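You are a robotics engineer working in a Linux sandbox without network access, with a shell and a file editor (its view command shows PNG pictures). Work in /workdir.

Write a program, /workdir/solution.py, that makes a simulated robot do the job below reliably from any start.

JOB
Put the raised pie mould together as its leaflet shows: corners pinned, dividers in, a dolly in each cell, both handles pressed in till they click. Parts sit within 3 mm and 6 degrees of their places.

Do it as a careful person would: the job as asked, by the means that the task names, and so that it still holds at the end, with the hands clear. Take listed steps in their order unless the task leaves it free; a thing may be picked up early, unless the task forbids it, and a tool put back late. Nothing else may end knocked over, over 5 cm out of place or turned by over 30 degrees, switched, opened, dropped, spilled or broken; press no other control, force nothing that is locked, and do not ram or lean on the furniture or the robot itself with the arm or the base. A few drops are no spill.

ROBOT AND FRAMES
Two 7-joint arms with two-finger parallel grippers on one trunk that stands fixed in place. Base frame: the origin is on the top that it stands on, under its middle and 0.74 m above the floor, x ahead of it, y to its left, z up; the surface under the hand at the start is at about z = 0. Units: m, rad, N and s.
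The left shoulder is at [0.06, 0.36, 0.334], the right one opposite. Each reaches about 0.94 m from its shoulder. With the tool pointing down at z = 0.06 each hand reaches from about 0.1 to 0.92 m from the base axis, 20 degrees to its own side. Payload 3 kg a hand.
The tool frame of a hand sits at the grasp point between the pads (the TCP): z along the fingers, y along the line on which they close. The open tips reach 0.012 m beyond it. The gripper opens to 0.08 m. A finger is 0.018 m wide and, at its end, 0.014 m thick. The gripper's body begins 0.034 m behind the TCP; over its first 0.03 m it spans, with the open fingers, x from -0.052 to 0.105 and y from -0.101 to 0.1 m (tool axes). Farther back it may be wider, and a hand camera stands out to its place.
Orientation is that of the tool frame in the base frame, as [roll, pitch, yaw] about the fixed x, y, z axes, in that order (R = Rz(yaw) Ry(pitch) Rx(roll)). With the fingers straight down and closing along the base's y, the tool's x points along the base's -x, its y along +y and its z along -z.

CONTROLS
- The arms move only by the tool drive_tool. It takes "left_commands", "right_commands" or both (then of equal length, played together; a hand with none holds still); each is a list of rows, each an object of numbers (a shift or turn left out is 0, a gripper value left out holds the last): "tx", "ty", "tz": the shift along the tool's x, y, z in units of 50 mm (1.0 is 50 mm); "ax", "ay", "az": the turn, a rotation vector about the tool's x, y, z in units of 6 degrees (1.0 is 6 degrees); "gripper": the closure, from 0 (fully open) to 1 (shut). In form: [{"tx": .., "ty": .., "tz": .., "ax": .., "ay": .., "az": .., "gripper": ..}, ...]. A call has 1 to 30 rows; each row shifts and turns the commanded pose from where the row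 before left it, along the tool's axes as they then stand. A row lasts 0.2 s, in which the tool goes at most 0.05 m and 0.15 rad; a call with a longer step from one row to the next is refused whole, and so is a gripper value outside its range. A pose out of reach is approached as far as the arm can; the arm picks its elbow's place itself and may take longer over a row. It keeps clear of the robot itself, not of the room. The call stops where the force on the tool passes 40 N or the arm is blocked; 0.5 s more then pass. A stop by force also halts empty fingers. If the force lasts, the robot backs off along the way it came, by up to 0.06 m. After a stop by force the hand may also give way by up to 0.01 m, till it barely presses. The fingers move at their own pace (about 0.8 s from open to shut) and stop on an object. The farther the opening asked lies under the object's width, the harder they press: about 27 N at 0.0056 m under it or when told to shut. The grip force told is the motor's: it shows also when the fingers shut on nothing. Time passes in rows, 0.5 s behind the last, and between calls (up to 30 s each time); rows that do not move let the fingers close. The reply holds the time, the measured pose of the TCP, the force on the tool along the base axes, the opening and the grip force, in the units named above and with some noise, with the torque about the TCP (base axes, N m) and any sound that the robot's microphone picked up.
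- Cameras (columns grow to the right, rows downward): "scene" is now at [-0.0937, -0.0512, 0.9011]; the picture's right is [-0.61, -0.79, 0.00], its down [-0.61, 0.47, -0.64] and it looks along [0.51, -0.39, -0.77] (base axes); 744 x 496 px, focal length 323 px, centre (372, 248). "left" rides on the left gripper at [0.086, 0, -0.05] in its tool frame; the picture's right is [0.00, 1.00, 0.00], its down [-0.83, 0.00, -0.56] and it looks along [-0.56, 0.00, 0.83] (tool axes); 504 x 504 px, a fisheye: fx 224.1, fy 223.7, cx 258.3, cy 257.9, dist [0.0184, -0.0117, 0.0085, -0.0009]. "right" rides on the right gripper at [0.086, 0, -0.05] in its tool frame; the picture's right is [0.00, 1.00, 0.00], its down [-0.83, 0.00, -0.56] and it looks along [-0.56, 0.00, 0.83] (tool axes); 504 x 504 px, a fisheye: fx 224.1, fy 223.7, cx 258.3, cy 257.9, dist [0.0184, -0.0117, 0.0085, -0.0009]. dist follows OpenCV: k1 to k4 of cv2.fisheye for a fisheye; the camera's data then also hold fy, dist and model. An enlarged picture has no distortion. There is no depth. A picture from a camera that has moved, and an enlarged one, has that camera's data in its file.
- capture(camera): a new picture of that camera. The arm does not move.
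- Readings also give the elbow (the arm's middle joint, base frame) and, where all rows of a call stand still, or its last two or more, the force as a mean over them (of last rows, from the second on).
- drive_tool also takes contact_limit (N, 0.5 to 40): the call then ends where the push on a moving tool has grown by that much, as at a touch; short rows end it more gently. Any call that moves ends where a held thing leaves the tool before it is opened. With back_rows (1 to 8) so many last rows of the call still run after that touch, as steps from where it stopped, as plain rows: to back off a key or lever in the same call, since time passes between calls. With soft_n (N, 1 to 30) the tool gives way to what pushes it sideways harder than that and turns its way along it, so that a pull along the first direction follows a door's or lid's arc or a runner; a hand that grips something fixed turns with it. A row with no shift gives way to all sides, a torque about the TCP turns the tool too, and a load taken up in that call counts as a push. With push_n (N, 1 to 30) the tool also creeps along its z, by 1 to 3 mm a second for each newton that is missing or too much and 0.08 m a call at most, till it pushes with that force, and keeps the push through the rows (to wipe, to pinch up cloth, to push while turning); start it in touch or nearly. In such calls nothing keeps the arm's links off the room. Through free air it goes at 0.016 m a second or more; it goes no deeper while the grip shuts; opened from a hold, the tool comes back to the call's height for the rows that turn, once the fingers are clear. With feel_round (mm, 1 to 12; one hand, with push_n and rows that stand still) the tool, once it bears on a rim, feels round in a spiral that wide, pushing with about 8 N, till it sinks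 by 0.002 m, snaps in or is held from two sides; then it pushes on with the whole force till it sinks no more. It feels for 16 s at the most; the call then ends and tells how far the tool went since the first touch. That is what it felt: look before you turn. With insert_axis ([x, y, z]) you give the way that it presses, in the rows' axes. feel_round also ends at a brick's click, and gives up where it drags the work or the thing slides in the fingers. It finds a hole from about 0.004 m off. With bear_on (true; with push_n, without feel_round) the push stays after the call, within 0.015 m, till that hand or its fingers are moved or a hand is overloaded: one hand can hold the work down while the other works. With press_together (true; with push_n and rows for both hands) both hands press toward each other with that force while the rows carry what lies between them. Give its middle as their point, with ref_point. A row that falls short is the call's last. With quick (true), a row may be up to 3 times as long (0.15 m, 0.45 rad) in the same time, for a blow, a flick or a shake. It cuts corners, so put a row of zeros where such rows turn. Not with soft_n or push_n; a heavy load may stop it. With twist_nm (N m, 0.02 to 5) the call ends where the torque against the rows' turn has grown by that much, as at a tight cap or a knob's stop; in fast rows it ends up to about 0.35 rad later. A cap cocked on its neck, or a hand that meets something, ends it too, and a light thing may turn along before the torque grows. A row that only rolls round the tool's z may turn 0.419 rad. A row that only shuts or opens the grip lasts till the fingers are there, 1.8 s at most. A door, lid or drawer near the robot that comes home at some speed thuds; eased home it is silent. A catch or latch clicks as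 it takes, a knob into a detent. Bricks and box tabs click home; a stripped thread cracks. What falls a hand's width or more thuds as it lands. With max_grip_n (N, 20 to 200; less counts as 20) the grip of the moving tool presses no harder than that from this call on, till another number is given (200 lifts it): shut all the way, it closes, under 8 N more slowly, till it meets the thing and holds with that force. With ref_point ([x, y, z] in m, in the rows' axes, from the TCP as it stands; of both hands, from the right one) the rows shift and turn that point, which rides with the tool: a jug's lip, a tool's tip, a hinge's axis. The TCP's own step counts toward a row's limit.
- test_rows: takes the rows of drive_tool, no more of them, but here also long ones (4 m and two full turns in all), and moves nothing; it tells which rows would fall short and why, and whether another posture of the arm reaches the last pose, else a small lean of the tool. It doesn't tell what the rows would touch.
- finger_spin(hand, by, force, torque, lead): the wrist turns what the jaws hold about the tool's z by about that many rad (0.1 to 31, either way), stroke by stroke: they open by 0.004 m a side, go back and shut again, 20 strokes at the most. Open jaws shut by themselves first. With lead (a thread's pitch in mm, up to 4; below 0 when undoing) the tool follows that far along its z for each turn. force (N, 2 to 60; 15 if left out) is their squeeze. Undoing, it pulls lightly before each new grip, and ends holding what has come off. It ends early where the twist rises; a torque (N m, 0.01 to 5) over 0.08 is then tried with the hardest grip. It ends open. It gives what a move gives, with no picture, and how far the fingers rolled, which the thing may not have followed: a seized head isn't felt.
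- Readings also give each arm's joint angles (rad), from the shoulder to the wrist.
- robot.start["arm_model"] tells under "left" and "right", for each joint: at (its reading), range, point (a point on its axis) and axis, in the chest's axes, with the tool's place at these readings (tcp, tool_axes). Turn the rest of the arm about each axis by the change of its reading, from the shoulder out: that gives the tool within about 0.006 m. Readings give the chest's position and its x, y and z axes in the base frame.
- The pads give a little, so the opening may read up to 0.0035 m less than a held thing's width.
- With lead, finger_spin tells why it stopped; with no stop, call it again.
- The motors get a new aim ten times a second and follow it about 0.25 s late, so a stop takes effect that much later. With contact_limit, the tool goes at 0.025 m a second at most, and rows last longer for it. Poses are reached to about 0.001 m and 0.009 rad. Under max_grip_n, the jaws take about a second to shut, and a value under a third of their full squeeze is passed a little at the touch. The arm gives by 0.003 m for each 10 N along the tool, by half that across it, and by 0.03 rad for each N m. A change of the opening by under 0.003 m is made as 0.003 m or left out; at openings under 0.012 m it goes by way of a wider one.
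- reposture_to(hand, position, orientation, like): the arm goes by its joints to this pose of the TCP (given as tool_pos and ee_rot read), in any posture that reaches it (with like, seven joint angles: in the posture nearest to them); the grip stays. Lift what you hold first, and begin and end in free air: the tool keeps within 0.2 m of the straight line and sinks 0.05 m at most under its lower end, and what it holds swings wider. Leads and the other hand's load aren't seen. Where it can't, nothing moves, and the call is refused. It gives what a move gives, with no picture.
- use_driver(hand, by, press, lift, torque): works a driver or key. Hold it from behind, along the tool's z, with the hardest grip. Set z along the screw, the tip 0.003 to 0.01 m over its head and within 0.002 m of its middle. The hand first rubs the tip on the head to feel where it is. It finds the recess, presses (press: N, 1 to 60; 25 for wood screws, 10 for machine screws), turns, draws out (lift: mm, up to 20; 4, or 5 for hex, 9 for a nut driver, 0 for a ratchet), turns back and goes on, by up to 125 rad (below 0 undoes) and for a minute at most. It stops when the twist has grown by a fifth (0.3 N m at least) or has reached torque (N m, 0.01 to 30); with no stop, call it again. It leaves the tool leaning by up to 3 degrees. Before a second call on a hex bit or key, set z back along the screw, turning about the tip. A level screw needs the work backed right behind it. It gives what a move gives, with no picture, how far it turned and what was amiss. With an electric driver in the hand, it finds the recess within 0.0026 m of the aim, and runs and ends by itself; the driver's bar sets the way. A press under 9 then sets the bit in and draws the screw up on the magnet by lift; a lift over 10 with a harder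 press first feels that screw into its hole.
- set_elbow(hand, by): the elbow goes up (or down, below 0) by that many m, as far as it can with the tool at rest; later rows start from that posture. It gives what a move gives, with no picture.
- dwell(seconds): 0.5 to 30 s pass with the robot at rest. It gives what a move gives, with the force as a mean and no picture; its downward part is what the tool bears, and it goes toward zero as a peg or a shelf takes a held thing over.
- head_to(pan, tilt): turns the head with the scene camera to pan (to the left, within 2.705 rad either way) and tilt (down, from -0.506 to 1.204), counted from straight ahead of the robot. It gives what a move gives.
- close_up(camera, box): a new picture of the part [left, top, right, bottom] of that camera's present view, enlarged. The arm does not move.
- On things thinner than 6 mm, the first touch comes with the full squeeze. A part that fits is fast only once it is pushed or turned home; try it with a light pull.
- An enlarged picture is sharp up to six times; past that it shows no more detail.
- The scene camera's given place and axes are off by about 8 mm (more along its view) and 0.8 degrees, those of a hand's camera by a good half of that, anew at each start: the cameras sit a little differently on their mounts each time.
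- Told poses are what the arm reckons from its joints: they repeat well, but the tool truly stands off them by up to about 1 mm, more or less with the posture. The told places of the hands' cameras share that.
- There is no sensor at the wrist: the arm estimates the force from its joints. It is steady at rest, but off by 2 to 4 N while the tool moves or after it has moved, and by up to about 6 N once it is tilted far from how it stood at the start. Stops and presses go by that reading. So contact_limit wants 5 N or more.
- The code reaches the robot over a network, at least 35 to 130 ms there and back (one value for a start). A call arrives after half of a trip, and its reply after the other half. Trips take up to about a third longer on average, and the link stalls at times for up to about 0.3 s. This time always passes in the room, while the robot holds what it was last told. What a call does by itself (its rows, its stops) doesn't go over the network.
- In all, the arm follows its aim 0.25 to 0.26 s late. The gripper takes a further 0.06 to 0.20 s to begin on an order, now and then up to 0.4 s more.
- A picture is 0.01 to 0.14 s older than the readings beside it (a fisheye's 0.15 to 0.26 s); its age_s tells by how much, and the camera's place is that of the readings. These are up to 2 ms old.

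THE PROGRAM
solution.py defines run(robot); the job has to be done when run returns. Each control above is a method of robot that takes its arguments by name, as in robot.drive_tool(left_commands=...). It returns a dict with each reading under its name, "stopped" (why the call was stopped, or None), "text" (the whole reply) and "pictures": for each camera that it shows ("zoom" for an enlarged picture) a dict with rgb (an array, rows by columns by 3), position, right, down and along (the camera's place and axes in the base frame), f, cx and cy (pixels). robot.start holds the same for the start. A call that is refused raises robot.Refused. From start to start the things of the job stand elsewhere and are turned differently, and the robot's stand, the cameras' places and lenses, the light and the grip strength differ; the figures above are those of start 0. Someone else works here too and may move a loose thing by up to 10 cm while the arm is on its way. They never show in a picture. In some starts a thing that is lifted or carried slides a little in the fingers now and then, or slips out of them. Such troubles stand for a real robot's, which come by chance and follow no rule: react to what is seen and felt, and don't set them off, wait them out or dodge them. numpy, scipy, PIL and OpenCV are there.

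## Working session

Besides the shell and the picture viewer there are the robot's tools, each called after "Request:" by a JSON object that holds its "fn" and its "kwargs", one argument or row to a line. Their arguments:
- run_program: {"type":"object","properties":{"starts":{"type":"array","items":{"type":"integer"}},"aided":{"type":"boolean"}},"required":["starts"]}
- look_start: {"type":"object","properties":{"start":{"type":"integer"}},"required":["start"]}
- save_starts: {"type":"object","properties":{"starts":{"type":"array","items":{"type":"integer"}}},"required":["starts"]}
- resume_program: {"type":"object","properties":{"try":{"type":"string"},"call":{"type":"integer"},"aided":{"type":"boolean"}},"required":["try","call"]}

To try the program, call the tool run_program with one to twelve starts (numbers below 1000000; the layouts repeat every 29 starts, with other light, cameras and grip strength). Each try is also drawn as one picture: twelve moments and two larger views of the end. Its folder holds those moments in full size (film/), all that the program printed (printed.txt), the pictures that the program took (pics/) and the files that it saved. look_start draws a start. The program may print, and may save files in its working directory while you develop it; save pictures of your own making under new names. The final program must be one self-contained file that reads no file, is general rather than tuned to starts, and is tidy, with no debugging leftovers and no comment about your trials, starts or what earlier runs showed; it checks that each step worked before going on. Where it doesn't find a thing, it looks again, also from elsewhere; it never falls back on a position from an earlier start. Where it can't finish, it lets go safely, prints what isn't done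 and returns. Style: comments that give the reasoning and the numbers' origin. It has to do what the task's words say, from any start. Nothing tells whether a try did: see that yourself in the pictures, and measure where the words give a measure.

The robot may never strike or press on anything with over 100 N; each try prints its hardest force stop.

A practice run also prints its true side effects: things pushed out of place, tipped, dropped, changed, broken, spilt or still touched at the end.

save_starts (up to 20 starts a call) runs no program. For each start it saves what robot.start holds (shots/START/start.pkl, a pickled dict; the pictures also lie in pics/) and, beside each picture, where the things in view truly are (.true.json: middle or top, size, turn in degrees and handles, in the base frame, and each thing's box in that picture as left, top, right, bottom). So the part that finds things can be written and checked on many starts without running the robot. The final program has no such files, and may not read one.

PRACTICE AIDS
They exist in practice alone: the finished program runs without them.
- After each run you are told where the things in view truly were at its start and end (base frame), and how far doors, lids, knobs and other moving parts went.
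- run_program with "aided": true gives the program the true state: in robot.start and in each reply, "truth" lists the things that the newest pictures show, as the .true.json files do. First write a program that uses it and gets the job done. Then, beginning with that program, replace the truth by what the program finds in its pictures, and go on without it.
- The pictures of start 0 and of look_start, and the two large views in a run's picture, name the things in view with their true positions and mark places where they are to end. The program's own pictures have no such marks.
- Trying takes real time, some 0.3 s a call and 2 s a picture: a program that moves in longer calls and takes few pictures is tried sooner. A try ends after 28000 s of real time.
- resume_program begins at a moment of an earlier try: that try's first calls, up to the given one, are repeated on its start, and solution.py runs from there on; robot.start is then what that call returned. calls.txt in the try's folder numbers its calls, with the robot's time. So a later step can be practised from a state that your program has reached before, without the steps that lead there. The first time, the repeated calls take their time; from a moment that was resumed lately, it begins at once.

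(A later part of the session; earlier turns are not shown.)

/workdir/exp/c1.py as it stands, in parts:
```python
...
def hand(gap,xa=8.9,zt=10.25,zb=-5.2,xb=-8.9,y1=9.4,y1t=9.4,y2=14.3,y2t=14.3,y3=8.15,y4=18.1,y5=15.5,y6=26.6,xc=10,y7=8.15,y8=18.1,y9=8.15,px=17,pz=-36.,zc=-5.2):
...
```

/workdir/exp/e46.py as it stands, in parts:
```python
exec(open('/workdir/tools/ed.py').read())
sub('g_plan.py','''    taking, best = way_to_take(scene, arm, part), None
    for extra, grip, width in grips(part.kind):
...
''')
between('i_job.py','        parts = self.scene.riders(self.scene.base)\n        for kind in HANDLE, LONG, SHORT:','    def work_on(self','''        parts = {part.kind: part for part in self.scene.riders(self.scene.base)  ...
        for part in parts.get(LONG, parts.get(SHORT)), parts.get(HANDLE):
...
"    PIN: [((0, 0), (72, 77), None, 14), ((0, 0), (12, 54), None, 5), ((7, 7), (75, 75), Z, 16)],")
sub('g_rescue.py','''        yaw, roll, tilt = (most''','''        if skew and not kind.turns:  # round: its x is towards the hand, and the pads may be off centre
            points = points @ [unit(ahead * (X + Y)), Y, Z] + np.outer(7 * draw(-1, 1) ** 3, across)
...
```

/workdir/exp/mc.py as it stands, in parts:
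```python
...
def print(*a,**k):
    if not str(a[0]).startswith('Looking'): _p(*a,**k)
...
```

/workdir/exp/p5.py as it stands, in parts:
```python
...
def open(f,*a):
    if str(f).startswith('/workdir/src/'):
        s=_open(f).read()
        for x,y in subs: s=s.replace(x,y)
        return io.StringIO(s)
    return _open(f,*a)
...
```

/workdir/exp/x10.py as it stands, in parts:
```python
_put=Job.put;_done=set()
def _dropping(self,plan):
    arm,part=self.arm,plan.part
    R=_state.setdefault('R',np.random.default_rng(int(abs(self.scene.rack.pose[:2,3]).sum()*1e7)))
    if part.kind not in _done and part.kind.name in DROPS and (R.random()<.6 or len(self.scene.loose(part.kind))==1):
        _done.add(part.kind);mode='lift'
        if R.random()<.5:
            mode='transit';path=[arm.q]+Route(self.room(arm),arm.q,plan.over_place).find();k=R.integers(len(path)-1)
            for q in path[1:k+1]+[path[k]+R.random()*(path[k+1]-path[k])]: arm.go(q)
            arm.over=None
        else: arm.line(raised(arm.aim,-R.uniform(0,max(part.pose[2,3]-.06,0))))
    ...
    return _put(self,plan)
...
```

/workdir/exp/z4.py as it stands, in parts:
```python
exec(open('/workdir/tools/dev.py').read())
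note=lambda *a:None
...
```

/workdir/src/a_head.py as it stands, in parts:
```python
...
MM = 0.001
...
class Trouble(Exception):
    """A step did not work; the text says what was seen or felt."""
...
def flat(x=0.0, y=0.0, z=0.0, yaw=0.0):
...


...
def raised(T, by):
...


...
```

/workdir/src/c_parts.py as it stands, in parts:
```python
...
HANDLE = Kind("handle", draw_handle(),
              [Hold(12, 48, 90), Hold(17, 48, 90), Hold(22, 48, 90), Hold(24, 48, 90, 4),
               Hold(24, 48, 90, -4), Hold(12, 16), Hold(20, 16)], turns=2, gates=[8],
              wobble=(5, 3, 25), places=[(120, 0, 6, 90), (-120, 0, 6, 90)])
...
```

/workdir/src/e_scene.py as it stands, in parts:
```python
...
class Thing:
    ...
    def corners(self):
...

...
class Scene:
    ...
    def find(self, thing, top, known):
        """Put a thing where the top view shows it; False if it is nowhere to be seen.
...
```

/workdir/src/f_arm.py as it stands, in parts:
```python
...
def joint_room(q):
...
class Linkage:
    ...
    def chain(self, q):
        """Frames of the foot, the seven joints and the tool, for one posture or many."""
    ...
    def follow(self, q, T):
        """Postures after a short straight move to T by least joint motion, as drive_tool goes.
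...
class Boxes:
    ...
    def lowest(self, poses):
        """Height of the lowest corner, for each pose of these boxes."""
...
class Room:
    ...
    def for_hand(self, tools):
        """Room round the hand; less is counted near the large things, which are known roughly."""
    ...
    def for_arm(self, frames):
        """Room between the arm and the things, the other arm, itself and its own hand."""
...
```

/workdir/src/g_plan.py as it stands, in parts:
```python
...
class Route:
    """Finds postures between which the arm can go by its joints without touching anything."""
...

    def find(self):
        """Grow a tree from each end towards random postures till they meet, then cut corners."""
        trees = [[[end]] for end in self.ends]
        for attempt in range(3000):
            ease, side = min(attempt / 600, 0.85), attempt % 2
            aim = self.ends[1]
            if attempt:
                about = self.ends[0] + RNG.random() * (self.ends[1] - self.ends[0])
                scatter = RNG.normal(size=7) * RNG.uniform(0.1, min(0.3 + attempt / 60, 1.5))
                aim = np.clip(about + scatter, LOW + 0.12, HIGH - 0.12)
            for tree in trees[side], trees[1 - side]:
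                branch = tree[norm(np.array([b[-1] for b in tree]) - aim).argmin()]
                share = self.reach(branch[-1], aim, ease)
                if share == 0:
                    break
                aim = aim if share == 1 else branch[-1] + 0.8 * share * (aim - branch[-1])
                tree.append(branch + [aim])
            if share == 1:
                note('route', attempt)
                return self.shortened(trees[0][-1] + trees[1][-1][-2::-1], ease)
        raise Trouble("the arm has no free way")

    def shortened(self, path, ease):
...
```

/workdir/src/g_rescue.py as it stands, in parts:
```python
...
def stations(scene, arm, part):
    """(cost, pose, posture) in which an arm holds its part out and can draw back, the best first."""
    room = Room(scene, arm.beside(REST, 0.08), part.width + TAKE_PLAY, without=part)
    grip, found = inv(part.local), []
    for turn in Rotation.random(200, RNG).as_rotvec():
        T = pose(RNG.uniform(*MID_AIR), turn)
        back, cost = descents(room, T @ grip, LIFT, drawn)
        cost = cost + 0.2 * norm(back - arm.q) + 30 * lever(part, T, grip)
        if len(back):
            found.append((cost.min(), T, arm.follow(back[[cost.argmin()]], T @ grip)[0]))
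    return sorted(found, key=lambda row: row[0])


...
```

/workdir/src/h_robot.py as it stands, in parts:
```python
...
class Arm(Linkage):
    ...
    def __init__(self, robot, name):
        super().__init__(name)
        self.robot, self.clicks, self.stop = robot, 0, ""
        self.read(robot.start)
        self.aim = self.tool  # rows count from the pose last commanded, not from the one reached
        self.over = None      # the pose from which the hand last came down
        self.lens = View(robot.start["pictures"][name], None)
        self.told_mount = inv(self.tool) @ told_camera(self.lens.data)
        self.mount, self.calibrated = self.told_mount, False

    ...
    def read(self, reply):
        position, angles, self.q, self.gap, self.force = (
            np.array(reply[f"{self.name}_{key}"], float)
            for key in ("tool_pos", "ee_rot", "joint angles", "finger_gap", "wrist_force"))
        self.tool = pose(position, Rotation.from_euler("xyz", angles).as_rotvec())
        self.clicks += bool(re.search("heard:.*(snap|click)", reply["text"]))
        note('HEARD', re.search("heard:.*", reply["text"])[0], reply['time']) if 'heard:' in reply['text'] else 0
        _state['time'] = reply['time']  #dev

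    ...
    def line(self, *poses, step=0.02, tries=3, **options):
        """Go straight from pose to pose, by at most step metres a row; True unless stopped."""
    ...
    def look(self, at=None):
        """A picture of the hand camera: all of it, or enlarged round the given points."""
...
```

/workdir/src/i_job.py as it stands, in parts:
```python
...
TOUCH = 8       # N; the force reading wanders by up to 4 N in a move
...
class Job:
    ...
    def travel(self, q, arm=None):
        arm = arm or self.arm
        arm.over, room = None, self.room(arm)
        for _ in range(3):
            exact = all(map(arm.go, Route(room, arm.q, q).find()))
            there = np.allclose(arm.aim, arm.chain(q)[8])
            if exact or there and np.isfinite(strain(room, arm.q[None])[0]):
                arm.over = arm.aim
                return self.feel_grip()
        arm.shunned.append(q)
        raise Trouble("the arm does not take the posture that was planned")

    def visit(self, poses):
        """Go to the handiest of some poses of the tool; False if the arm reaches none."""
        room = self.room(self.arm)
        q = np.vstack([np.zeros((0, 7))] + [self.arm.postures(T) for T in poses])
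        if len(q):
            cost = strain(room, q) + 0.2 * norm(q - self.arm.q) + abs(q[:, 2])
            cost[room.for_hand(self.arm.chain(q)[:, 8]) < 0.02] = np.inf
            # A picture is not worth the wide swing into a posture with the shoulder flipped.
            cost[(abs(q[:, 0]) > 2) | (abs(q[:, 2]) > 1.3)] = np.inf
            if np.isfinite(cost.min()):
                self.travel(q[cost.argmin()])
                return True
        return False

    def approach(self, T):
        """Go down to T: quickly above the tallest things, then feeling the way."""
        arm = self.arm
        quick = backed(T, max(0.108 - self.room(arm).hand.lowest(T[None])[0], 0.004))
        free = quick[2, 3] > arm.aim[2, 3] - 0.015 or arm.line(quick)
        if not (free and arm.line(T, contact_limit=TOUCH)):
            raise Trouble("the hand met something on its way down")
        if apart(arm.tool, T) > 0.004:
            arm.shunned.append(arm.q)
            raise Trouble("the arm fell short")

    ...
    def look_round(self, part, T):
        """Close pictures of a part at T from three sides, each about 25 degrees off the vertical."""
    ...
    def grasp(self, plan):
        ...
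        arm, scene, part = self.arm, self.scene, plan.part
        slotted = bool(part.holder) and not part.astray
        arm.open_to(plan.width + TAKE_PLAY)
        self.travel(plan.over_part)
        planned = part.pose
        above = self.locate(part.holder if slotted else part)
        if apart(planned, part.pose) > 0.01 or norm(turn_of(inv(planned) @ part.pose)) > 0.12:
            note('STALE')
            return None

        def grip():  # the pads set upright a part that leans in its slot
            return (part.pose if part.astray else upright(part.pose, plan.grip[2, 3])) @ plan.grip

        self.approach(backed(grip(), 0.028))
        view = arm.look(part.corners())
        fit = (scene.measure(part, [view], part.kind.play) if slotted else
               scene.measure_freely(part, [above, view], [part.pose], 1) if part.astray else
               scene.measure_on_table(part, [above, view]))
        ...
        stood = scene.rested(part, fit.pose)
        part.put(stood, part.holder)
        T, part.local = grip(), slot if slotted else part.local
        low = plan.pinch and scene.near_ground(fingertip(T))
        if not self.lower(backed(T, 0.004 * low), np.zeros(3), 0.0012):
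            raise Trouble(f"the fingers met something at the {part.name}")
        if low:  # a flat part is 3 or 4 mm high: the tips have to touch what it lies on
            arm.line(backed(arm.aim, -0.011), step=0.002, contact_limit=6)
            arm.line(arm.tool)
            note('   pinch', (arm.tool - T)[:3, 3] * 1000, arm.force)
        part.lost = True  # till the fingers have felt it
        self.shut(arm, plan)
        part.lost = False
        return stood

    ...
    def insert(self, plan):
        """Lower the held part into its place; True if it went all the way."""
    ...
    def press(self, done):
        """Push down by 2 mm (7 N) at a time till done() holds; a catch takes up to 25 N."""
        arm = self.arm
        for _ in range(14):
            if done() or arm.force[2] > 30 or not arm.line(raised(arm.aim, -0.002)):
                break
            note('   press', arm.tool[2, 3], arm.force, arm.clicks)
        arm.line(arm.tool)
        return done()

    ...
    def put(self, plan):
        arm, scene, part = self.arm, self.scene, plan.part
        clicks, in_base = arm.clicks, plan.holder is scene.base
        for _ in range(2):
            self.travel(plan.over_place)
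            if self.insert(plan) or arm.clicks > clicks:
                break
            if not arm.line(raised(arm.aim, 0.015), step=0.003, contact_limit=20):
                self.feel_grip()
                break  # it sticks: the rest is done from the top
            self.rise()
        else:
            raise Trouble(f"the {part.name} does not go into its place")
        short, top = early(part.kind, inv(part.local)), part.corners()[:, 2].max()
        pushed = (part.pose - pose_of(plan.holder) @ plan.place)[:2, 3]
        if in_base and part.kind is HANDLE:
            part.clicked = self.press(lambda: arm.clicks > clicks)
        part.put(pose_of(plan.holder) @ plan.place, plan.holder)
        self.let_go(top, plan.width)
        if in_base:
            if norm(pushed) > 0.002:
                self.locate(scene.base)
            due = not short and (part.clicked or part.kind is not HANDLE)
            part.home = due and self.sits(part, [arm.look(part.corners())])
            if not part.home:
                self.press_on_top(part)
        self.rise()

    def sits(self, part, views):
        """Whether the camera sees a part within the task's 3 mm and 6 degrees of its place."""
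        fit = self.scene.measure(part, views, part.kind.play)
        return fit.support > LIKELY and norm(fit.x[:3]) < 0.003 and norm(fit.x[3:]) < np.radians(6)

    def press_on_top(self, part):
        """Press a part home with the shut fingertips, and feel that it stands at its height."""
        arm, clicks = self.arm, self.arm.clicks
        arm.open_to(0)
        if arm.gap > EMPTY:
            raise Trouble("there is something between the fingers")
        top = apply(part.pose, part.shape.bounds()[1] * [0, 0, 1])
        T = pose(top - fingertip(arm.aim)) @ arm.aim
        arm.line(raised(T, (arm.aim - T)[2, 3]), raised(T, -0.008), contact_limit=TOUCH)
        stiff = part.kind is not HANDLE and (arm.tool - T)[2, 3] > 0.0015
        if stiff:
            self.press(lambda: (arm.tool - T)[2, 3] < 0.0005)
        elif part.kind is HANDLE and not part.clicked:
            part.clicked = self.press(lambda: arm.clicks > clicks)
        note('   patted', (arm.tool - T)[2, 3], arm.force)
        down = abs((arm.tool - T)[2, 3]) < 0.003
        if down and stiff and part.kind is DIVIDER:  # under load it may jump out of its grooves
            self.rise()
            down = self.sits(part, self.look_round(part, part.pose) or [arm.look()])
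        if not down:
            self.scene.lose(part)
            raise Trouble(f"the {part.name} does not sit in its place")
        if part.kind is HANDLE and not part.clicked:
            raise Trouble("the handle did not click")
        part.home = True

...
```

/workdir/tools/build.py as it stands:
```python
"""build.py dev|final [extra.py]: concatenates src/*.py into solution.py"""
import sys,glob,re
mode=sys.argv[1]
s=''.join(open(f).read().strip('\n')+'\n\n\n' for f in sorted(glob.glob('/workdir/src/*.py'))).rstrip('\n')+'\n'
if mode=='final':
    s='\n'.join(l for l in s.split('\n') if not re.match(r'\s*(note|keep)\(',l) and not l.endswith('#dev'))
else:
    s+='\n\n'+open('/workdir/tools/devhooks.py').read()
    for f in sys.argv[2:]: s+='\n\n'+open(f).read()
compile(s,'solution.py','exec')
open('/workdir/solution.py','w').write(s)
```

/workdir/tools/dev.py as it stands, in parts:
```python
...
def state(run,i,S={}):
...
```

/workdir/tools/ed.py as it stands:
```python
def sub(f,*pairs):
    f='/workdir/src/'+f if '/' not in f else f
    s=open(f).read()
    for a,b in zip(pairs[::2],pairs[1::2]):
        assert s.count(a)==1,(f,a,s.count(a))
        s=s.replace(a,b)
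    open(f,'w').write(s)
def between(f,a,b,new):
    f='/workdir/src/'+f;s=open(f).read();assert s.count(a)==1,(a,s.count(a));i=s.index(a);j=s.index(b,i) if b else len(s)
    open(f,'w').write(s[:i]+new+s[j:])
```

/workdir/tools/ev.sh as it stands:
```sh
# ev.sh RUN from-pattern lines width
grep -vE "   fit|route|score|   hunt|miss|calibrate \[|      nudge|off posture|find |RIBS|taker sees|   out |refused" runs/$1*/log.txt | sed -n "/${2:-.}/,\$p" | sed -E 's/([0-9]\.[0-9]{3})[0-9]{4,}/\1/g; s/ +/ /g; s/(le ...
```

```bash
cd /workdir; cat > exp/z8.py <<'E'
exec(open('/workdir/tools/dev.py').read())
sc,arm,S=state('058_start197',66)
class M(Job):
    def __init__(s): s.scene=sc;s.arm=arm
    def travel(s,q,a=None):
        room=s.room(arm);F=arm.chain(q[None]);print(q,F[0,8,:3,3],F[0,8,:3,2],room.for_arm(F),room.for_hand(F[:,8]),room.hand.lowest(F[:,8]),'elbow',F[0,4,:3,3])
        t=time.time()
        try: Route(room,arm.q,q).find();arm.q=q
        except Trouble as e: print(e,time.time()-t)
arm.mount=S[66]['mount'];arm.open_to=lambda g:None;arm.look=lambda a:None
d=[t for t in sc.things if t.lost][0]
M().look_round(d,flat(0.08,-0.195))
E
OMP_NUM_THREADS=1 python exp/z8.py; sh tools/ev.sh 058_start203 "MOVE dolly" 40 220;  grep -B6 -A3 STOP runs/058_start204/log.txt | grep -v "fit " | cut -c1-260 | tail -12
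```

```text
[ 1.931 -0.489  0.689  2.992 -0.122  1.114 -0.586] [-0.056 -0.197  0.163] [ 0.644 -0.    -0.765] [0.026] [0.04] [0.15] elbow [ 0.043 -0.465  0.643]
the arm has no free way 12.721039533615112
[ 1.336 -0.38  -0.196  2.951  0.013  1.259  0.124] [ 0.116 -0.197  0.163] [-0.322 -0.558 -0.765] [0.033] [0.04] [0.15] elbow [ 0.066 -0.405  0.657]
route 0
[ 1.344 -0.085 -0.319  2.657  0.315  1.213  0.301] [ 0.16  -0.088  0.163] [-0.558 -0.322 -0.765] [0.08] [0.04] [0.15] elbow [ 0.097 -0.316  0.656]
route 0
[69] MOVE dolly base [0.059 0. ] cost 4.2 lean 1.00 t 460.2
[71] gap 0.0259 [ 1.7 -2.7 -1.3]
[74] seat [-0.003 -0.678 0.02 ] [ 2. -0.7 0.8]
[75] MOVE dolly base [0. 0.] cost 2.1 lean 0.45 t 500.2
[77] gap 0.027 [ 0.5 -1.1 3.2]
[77] HEARD heard: thud 522.0
[77] STOP stopped in row 6 (right hand): the held thing left the tool; the commanded pose is now the measured one [ 2.1 -2.1 -0.3] 0.0
[77] TROUBLE the dolly has slipped out of the fingers
[84] SEEK dolly [ 0.092 -0.554 0.021] [-0.02 1. -0.002] 0.398 119.904
[84] PICK 3.589 0.044 [-0. 0.005 0.041] [ 0.002 -0.969 0.248]
[86] gap 0.045 [-0.4 -2.7 0.5]
[87] HOLD dolly [ 0.548 0.301 -0.002] [ 0.003 0.009 -0.002] 0.77 147 same 0.74 136
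[87] PASS left 25.027 0.044 [-0. -0. 0.01] [0. 0.57 0.822] True
[91] HOLD dolly [ 0.647 0.474 -0.306] [ 0.002 0.009 -0.004] 0.78 139 same 0.73 131
[93] gap 0.045 [ 1.2 1.4 -0.6]
[94] HOLD dolly [ 0.336 -0.352 0.546] [-0.001 -0.021 -0.014] 0.42 123 same 0.41 89
[94] PASS right 2.310 0.027 [0. 0. 0.075] [-0.076 0.184 -0.98 ] False
[95] HOLD dolly [-0.998 -0.346 1.021] [-0.004 0.02 -0.007] 0.51 125 same 0.49 90
[97] gap 0.027 [ 2.9 -2.3 -2.9]
[98] HOLD dolly [-0.022 -0.506 0.623] [ 0.001 -0.004 -0.004] 0.55 123 same 0.52 114
[98] MOVE dolly base [0. 0.] cost 1.5 lean 0.20 t 698.5
[101] seat [1.018 0.509 0.13 ] [ 0. -2. 2.9]
[106] MOVE dolly base [-0.059 0. ] cost 1.9 lean 0.45 t 736.1
[108] gap 0.027 [-0.6 -1.6 -0.2]
[111] seat [ 0.196 -0.158 -0.278] [-0.5 -3.5 2.5]
[112] MOVE handle base [0.12 0. ] cost 2.9 lean 0.45 t 780.6
[114] gap 0.0479 [ 0.3 -1.6 0.1]
[117] seat [ 0.043 1.382 -0.431] [-0.3 -1.8 0.3]
[117] press 0.0359 [-1.5 -5. 3.6] 0
[117] press 0.0357 [-0.5 -2.1 10. ] 0
[117] HEARD heard: snap 815.0
[117] press 0.0349 [-2.3 -1. 14.1] 1
[118] tow 0 None None
[118] tow 0 None None
[118] MOVE handle base [-0.12 0. ] cost 3.4 lean 0.80 t 821.1
[120] gap 0.0479 [-3.6 -1.1 2.9]
[123] seat [-0.539 -0.111 2.061] [-4.9 0.4 2.9]
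[123] press 0.0325 [-5.4 -0.6 10. ] 1
[123] press 0.0323 [-4.4 -0.6 17.5] 1
[123] HEARD heard: snap 863.1
[52]       miss [-0.4  0.  -0.5] lag [0.2 0.2] [1. 1. 5.] [ 1.1 -1.1  0.9]
[52]    gap 0.003 [ 1.2 -0.6  0.5]
[52] route 47
[52] HEARD heard: thud 371.7
[52] STOP stopped (right hand): the held thing left the tool; the commanded pose is now the measured one [ 0.5 -0.1 -0.6] 0.0
[52] TROUBLE the arm was stopped on its way
[52] route 0
[52] route 0
```

```bash
cd /workdir; grep -n -B14 -A8 "40 N\|passed its limit" runs/058_start203/log.txt | cut -c1-230 | head -50; grep -h "ASIDE" runs/058*/log.txt; grep -h -B3 "does not take" runs/058*/log.txt | cut -c1-200
```

```text
251-[49]    fit pin  [  0.1  -0.3   0.1  -4.8 -24.7   0. ] sup 0.72 0.72 n 245
252-[49]       miss [-0.2 -0.3 -0.5] lag [0.7 0.2] [-1.  4.  2.] [-2.4 -2.7  3.3]
253-[49]    gap 0.014 [-2.3 -2.7  3.4]
254-[49] route 0
255-[50]    fit pin held [-0.6 -0.4  0.2 -2.5 -0.2  0. ] sup 0.70 0.71 n 238
256-[50]    fit pin held [-0.5 -0.4  0.2 -2.7 -0.2  0. ] sup 0.70 0.71 n 237
257-[50]    fit pin held [-0.5 -0.4  0.2 -2.6 -0.3  0.3] sup 0.70 0.71 n 238
258-[51]    fit base  [-0.2  0.2  0.5 -0.8 -1.  -3.9] sup 0.58 0.59 n 1227
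259-[52]    fit pin held [-0.3 -0.2  0.3 -4.3  0.8  0. ] sup 0.71 0.72 n 230
260-[52]    fit pin held [-0.3 -0.2  0.2 -4.2  1.2  0. ] sup 0.71 0.71 n 230
261-[52]    fit pin held [-0.3 -0.2  0.3 -4.2  0.8  0.3] sup 0.71 0.72 n 230
262-[52]    fit base alone [0.2 0.2 0.2 0.3 0.6 1. ] sup 0.81 0.81 n 673
263-[52]       miss [ 0.   0.2 -0.1] lag [ 0.4 -0.5] [-1.  1.  4.] [-2.9 -2.6  1.8]
264-[52]    seat [-0.005 -0.03   9.325] [-1.9 -5.1  1.5]
265:[52] STOP stopped in row 3 (right hand): the force on the tool passed its limit at 40 N (the readings are from after the stop); the commanded pose is now the me [-2.1 -4.4  0. ] 0.0
266-[52]    patted 0.00037987557718664744 [-2.1 -4.4  0. ]
267-[52] MOVE divider base [0.029 0.   ] cost 2.6 lean 0.60 [ 1.7 -0.5 -0.6  2.8 -0.5  1.4 -0.2] [ 1.2 -1.  -1.5  2.4 -0.9  1.8  0.4] t 353.2
268-[52] route 0
269-[53]    fit rack  [-0.5 -0.4 -0.7 -0.2 -0.2  0.1] sup 0.74 0.74 n 1012
270-[54]    fit divider  [-0.   0.2 -0.3  1.1 -0.4  9.3] sup 0.63 0.65 n 252
271-[54]       miss [-0.   0.1 -0.5] lag [ 0.3 -0.1] [-1. -3. -1.] [-3.6 -1.   2.5]
272-[54]    gap 0.0029 [-3.5 -1.3  3. ]
273-[54] route 0
[68] off posture [-0.008  0.101 -0.035  0.013 -0.055 -0.071  0.057] 0.03560215103332445
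[68] route 217
[68] off posture [ 0.003  0.105 -0.031  0.011 -0.045 -0.087  0.05 ] 0.03629723411211018
[68] TROUBLE the arm does not take the posture that was planned
--
[102] off posture [ 0.023  0.093 -0.022  0.003 -0.034 -0.09   0.013] 0.03141017211336517
[102] route 4
[102] off posture [ 0.025  0.089 -0.025  0.003 -0.036 -0.087  0.011] 0.030203266789306786
[102] TROUBLE the arm does not take the posture that was planned
--
[57] off posture [ 0.001  0.104 -0.035  0.012 -0.05  -0.08   0.061] 0.036101782306850835
[57] route 2
[57] off posture [ 0.003  0.103 -0.037  0.009 -0.052 -0.082  0.052] 0.036191084164199715
[57] TROUBLE the arm does not take the posture that was planned
--
[38] off posture [ 0.053  0.095 -0.053  0.013 -0.091 -0.074  0.072] 0.03572372124837178
[38] route 4
[38] off posture [ 0.052  0.096 -0.056  0.008 -0.091 -0.074  0.069] 0.03627600669272024
[38] TROUBLE the arm does not take the posture that was planned
```

```bash
cd /workdir; cat > /tmp/e.py <<'E'
exec(open('/workdir/tools/ed.py').read())
sub('g_plan.py','''    def find(self):
        """Grow a tree from each end towards random postures till they meet, then cut corners."""
''','''    def find(self, attempts=3000):
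        """Grow a tree from each end towards random postures till they meet; None if they never do."""
''','for attempt in range(3000):','for attempt in range(attempts):','''        raise Trouble("the arm has no free way")
''','''        return None
''')
sub('g_rescue.py','''        if len(back):
            found.append((cost.min(), T, arm.follow(back[[cost.argmin()]], T @ grip)[0]))
''','''        best = arm.follow(back[[cost.argmin()]], T @ grip) if len(back) else []
        found += [(cost.min(), T, q) for q in best if joint_room(q) > 0]
''')
sub('h_robot.py','self.robot, self.clicks, self.stop = robot, 0, ""','self.robot, self.clicked, self.stop = robot, False, ""',
'self.clicks += bool(','self.clicked |= bool(')
sub('i_job.py','''            exact = all(map(arm.go, Route(room, arm.q, q).find()))
''','''            way = Route(room, arm.q, q).find()
            if not way:
                break
            exact = all(map(arm.go, way))
''','"the arm does not take the posture that was planned"','"the arm does not get into the posture that was planned"',
'''            if np.isfinite(cost.min()):
                self.travel''','''            if np.isfinite(cost.min()) and Route(room, self.arm.q, q[cost.argmin()]).find(300):
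                self.travel''',
'''# A picture is not worth the wide swing into a posture with the shoulder flipped.''','''# A picture is not worth a winding way, or the wide swing that flips the shoulder.''',
"arm.force, arm.clicks)","arm.force, arm.clicked)",
'''        clicks, in_base = arm.clicks, plan.holder is scene.base
''','''        in_base = plan.holder is scene.base
        arm.clicked = part.clicked = False
''','''            if self.insert(plan) or arm.clicks > clicks:''','''            if self.insert(plan) or arm.clicked:''',
'''        if in_base and part.kind is HANDLE:
            part.clicked = self.press(lambda: arm.clicks > clicks)
''','''        if in_base and part.kind is HANDLE:
            self.press(lambda: arm.clicked)
''','''            due = not short and (part.clicked or part.kind is not HANDLE)
            part.home = due and self.sits(part, [arm.look(part.corners())])
''','''            part.home = self.caught(part) and not short and self.sits(part, [arm.look(part.corners())])
''','''    def sits(self, part, views):''','''    def caught(self, part):
        """False for a handle whose catch has not been heard; it may click as the fingers open."""
        part.clicked, self.arm.clicked = part.clicked or self.arm.clicked, False
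        return part.clicked or part.kind is not HANDLE

    def sits(self, part, views):''',
'''        arm, clicks = self.arm, self.arm.clicks
''','''        arm = self.arm
''','''        arm.line(raised(T, (arm.aim - T)[2, 3]), raised(T, -0.008), contact_limit=TOUCH)
''','''        heights = (arm.aim - T)[2, 3], *np.arange(3, -6, -2) * MM  # short rows for a gentle touch
        arm.line(*[raised(T, height) for height in heights], contact_limit=TOUCH)
''','''        elif part.kind is HANDLE and not part.clicked:
            part.clicked = self.press(lambda: arm.clicks > clicks)
''','''        elif not self.caught(part):
            self.press(lambda: arm.clicked)
''','''        if part.kind is HANDLE and not part.clicked:
            raise''','''        if not self.caught(part):
            raise''','''        arm.line(arm.tool)
        return done()
''','''        arm.line(arm.tool)
''')
E
python /tmp/e.py; grep -n "clicks" src/*.py tools/*.py exp/x10.py | head; sed -n '/def press(self/,/def press_again/p' src/i_job.py; cat /tmp/mc0.txt | tail -n +20
```

```text
    def press(self, done):
        """Push down by 2 mm (7 N) at a time till done() holds; a catch takes up to 25 N."""
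        arm = self.arm
        for _ in range(14):
            if done() or arm.force[2] > 30 or not arm.line(raised(arm.aim, -0.002)):
                break
            note('   press', arm.tool[2, 3], arm.force, arm.clicked)
        arm.line(arm.tool)

    def let_go(self, top, width):
        """Open the fingers and draw their tips a centimetre above the given height."""
        arm = self.arm
        arm.open_to(width + PUT_PLAY)
        if not arm.line(backed(arm.aim, top + 0.012 - fingertip(arm.aim)[2]), step=0.008):
            raise Trouble("the fingers caught on something")

    def put(self, plan):
        arm, scene, part = self.arm, self.scene, plan.part
        in_base = plan.holder is scene.base
        arm.clicked = part.clicked = False
        for _ in range(2):
            self.travel(plan.over_place)
            if self.insert(plan) or arm.clicked:
                break
            if not arm.line(raised(arm.aim, 0.015), step=0.003, contact_limit=20):
                self.feel_grip()
                break  # it sticks: the rest is done from the top
            self.rise()
        else:
            raise Trouble(f"the {part.name} does not go into its place")
        short, top = early(part.kind, inv(part.local)), part.corners()[:, 2].max()
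        pushed = (part.pose - pose_of(plan.holder) @ plan.place)[:2, 3]
        if in_base and part.kind is HANDLE:
            self.press(lambda: arm.clicked)
        part.put(pose_of(plan.holder) @ plan.place, plan.holder)
        self.let_go(top, plan.width)
        if in_base:
            if norm(pushed) > 0.002:
                self.locate(scene.base)
            part.home = self.caught(part) and not short and self.sits(part, [arm.look(part.corners())])
            if not part.home:
                self.press_on_top(part)
        self.rise()

    def caught(self, part):
        """False for a handle whose catch has not been heard; it may click as the fingers open."""
        part.clicked, self.arm.clicked = part.clicked or self.arm.clicked, False
        return part.clicked or part.kind is not HANDLE

    def sits(self, part, views):
        """Whether the camera sees a part within the task's 3 mm and 6 degrees of its place."""
        fit = self.scene.measure(part, views, part.kind.play)
        return fit.support > LIKELY and norm(fit.x[:3]) < 0.003 and norm(fit.x[3:]) < np.radians(6)

    def press_on_top(self, part):
        """Press a part home with the shut fingertips, and feel that it stands at its height."""
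        arm = self.arm
        arm.open_to(0)
        if arm.gap > EMPTY:
            raise Trouble("there is something between the fingers")
        top = apply(part.pose, part.shape.bounds()[1] * [0, 0, 1])
        T = pose(top - fingertip(arm.aim)) @ arm.aim
        heights = (arm.aim - T)[2, 3], *np.arange(3, -6, -2) * MM  # short rows for a gentle touch
        arm.line(*[raised(T, height) for height in heights], contact_limit=TOUCH)
        stiff = part.kind is not HANDLE and (arm.tool - T)[2, 3] > 0.0015
        if stiff:
            self.press(lambda: (arm.tool - T)[2, 3] < 0.0005)
        elif not self.caught(part):
            self.press(lambda: arm.clicked)
        note('   patted', (arm.tool - T)[2, 3], arm.force)
        down = abs((arm.tool - T)[2, 3]) < 0.003
        if down and stiff and part.kind is DIVIDER:  # under load it may jump out of its grooves
            self.rise()
            down = self.sits(part, self.look_round(part, part.pose) or [arm.look()])
        if not down:
            self.scene.lose(part)
            raise Trouble(f"the {part.name} does not sit in its place")
        if not self.caught(part):
            raise Trouble("the handle did not click")
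        part.home = True

    def press_again(self, part):
19  tow tow 90s
20  tow tow 108s
21  sh10 tow R2 366s
22  63s
23  R12 R5 276s
24  R4 tow R5 R7 R5 466s
25  R7 649s
26  84s
27  R1 119s
28  tow R1 98s
29  59s
30  R2 83s
31  R3 86s
```

```bash
cd /workdir; python tools/build.py dev; cp -r src bak/src_059; OMP_NUM_THREADS=1 python exp/z8.py
```

```text
route 7
[ 0.682 -0.505  0.543  3.004  0.626  1.311  0.168] [ 0.07  -0.175  0.163] [-0.558 -0.322 -0.765] [0.02] [0.04] [0.15] elbow [-0.038 -0.384  0.645]
route 1
route 5
[ 1.207 -0.374 -0.05   2.951  0.061  1.261  0.08 ] [ 0.116 -0.197  0.163] [-0.322 -0.558 -0.765] [0.031] [0.04] [0.15] elbow [ 0.05  -0.398  0.658]
route 8
route 0
[ 1.344 -0.085 -0.319  2.657  0.315  1.213  0.301] [ 0.16  -0.088  0.163] [-0.558 -0.322 -0.765] [0.08] [0.04] [0.15] elbow [ 0.097 -0.316  0.656]
route 0
```

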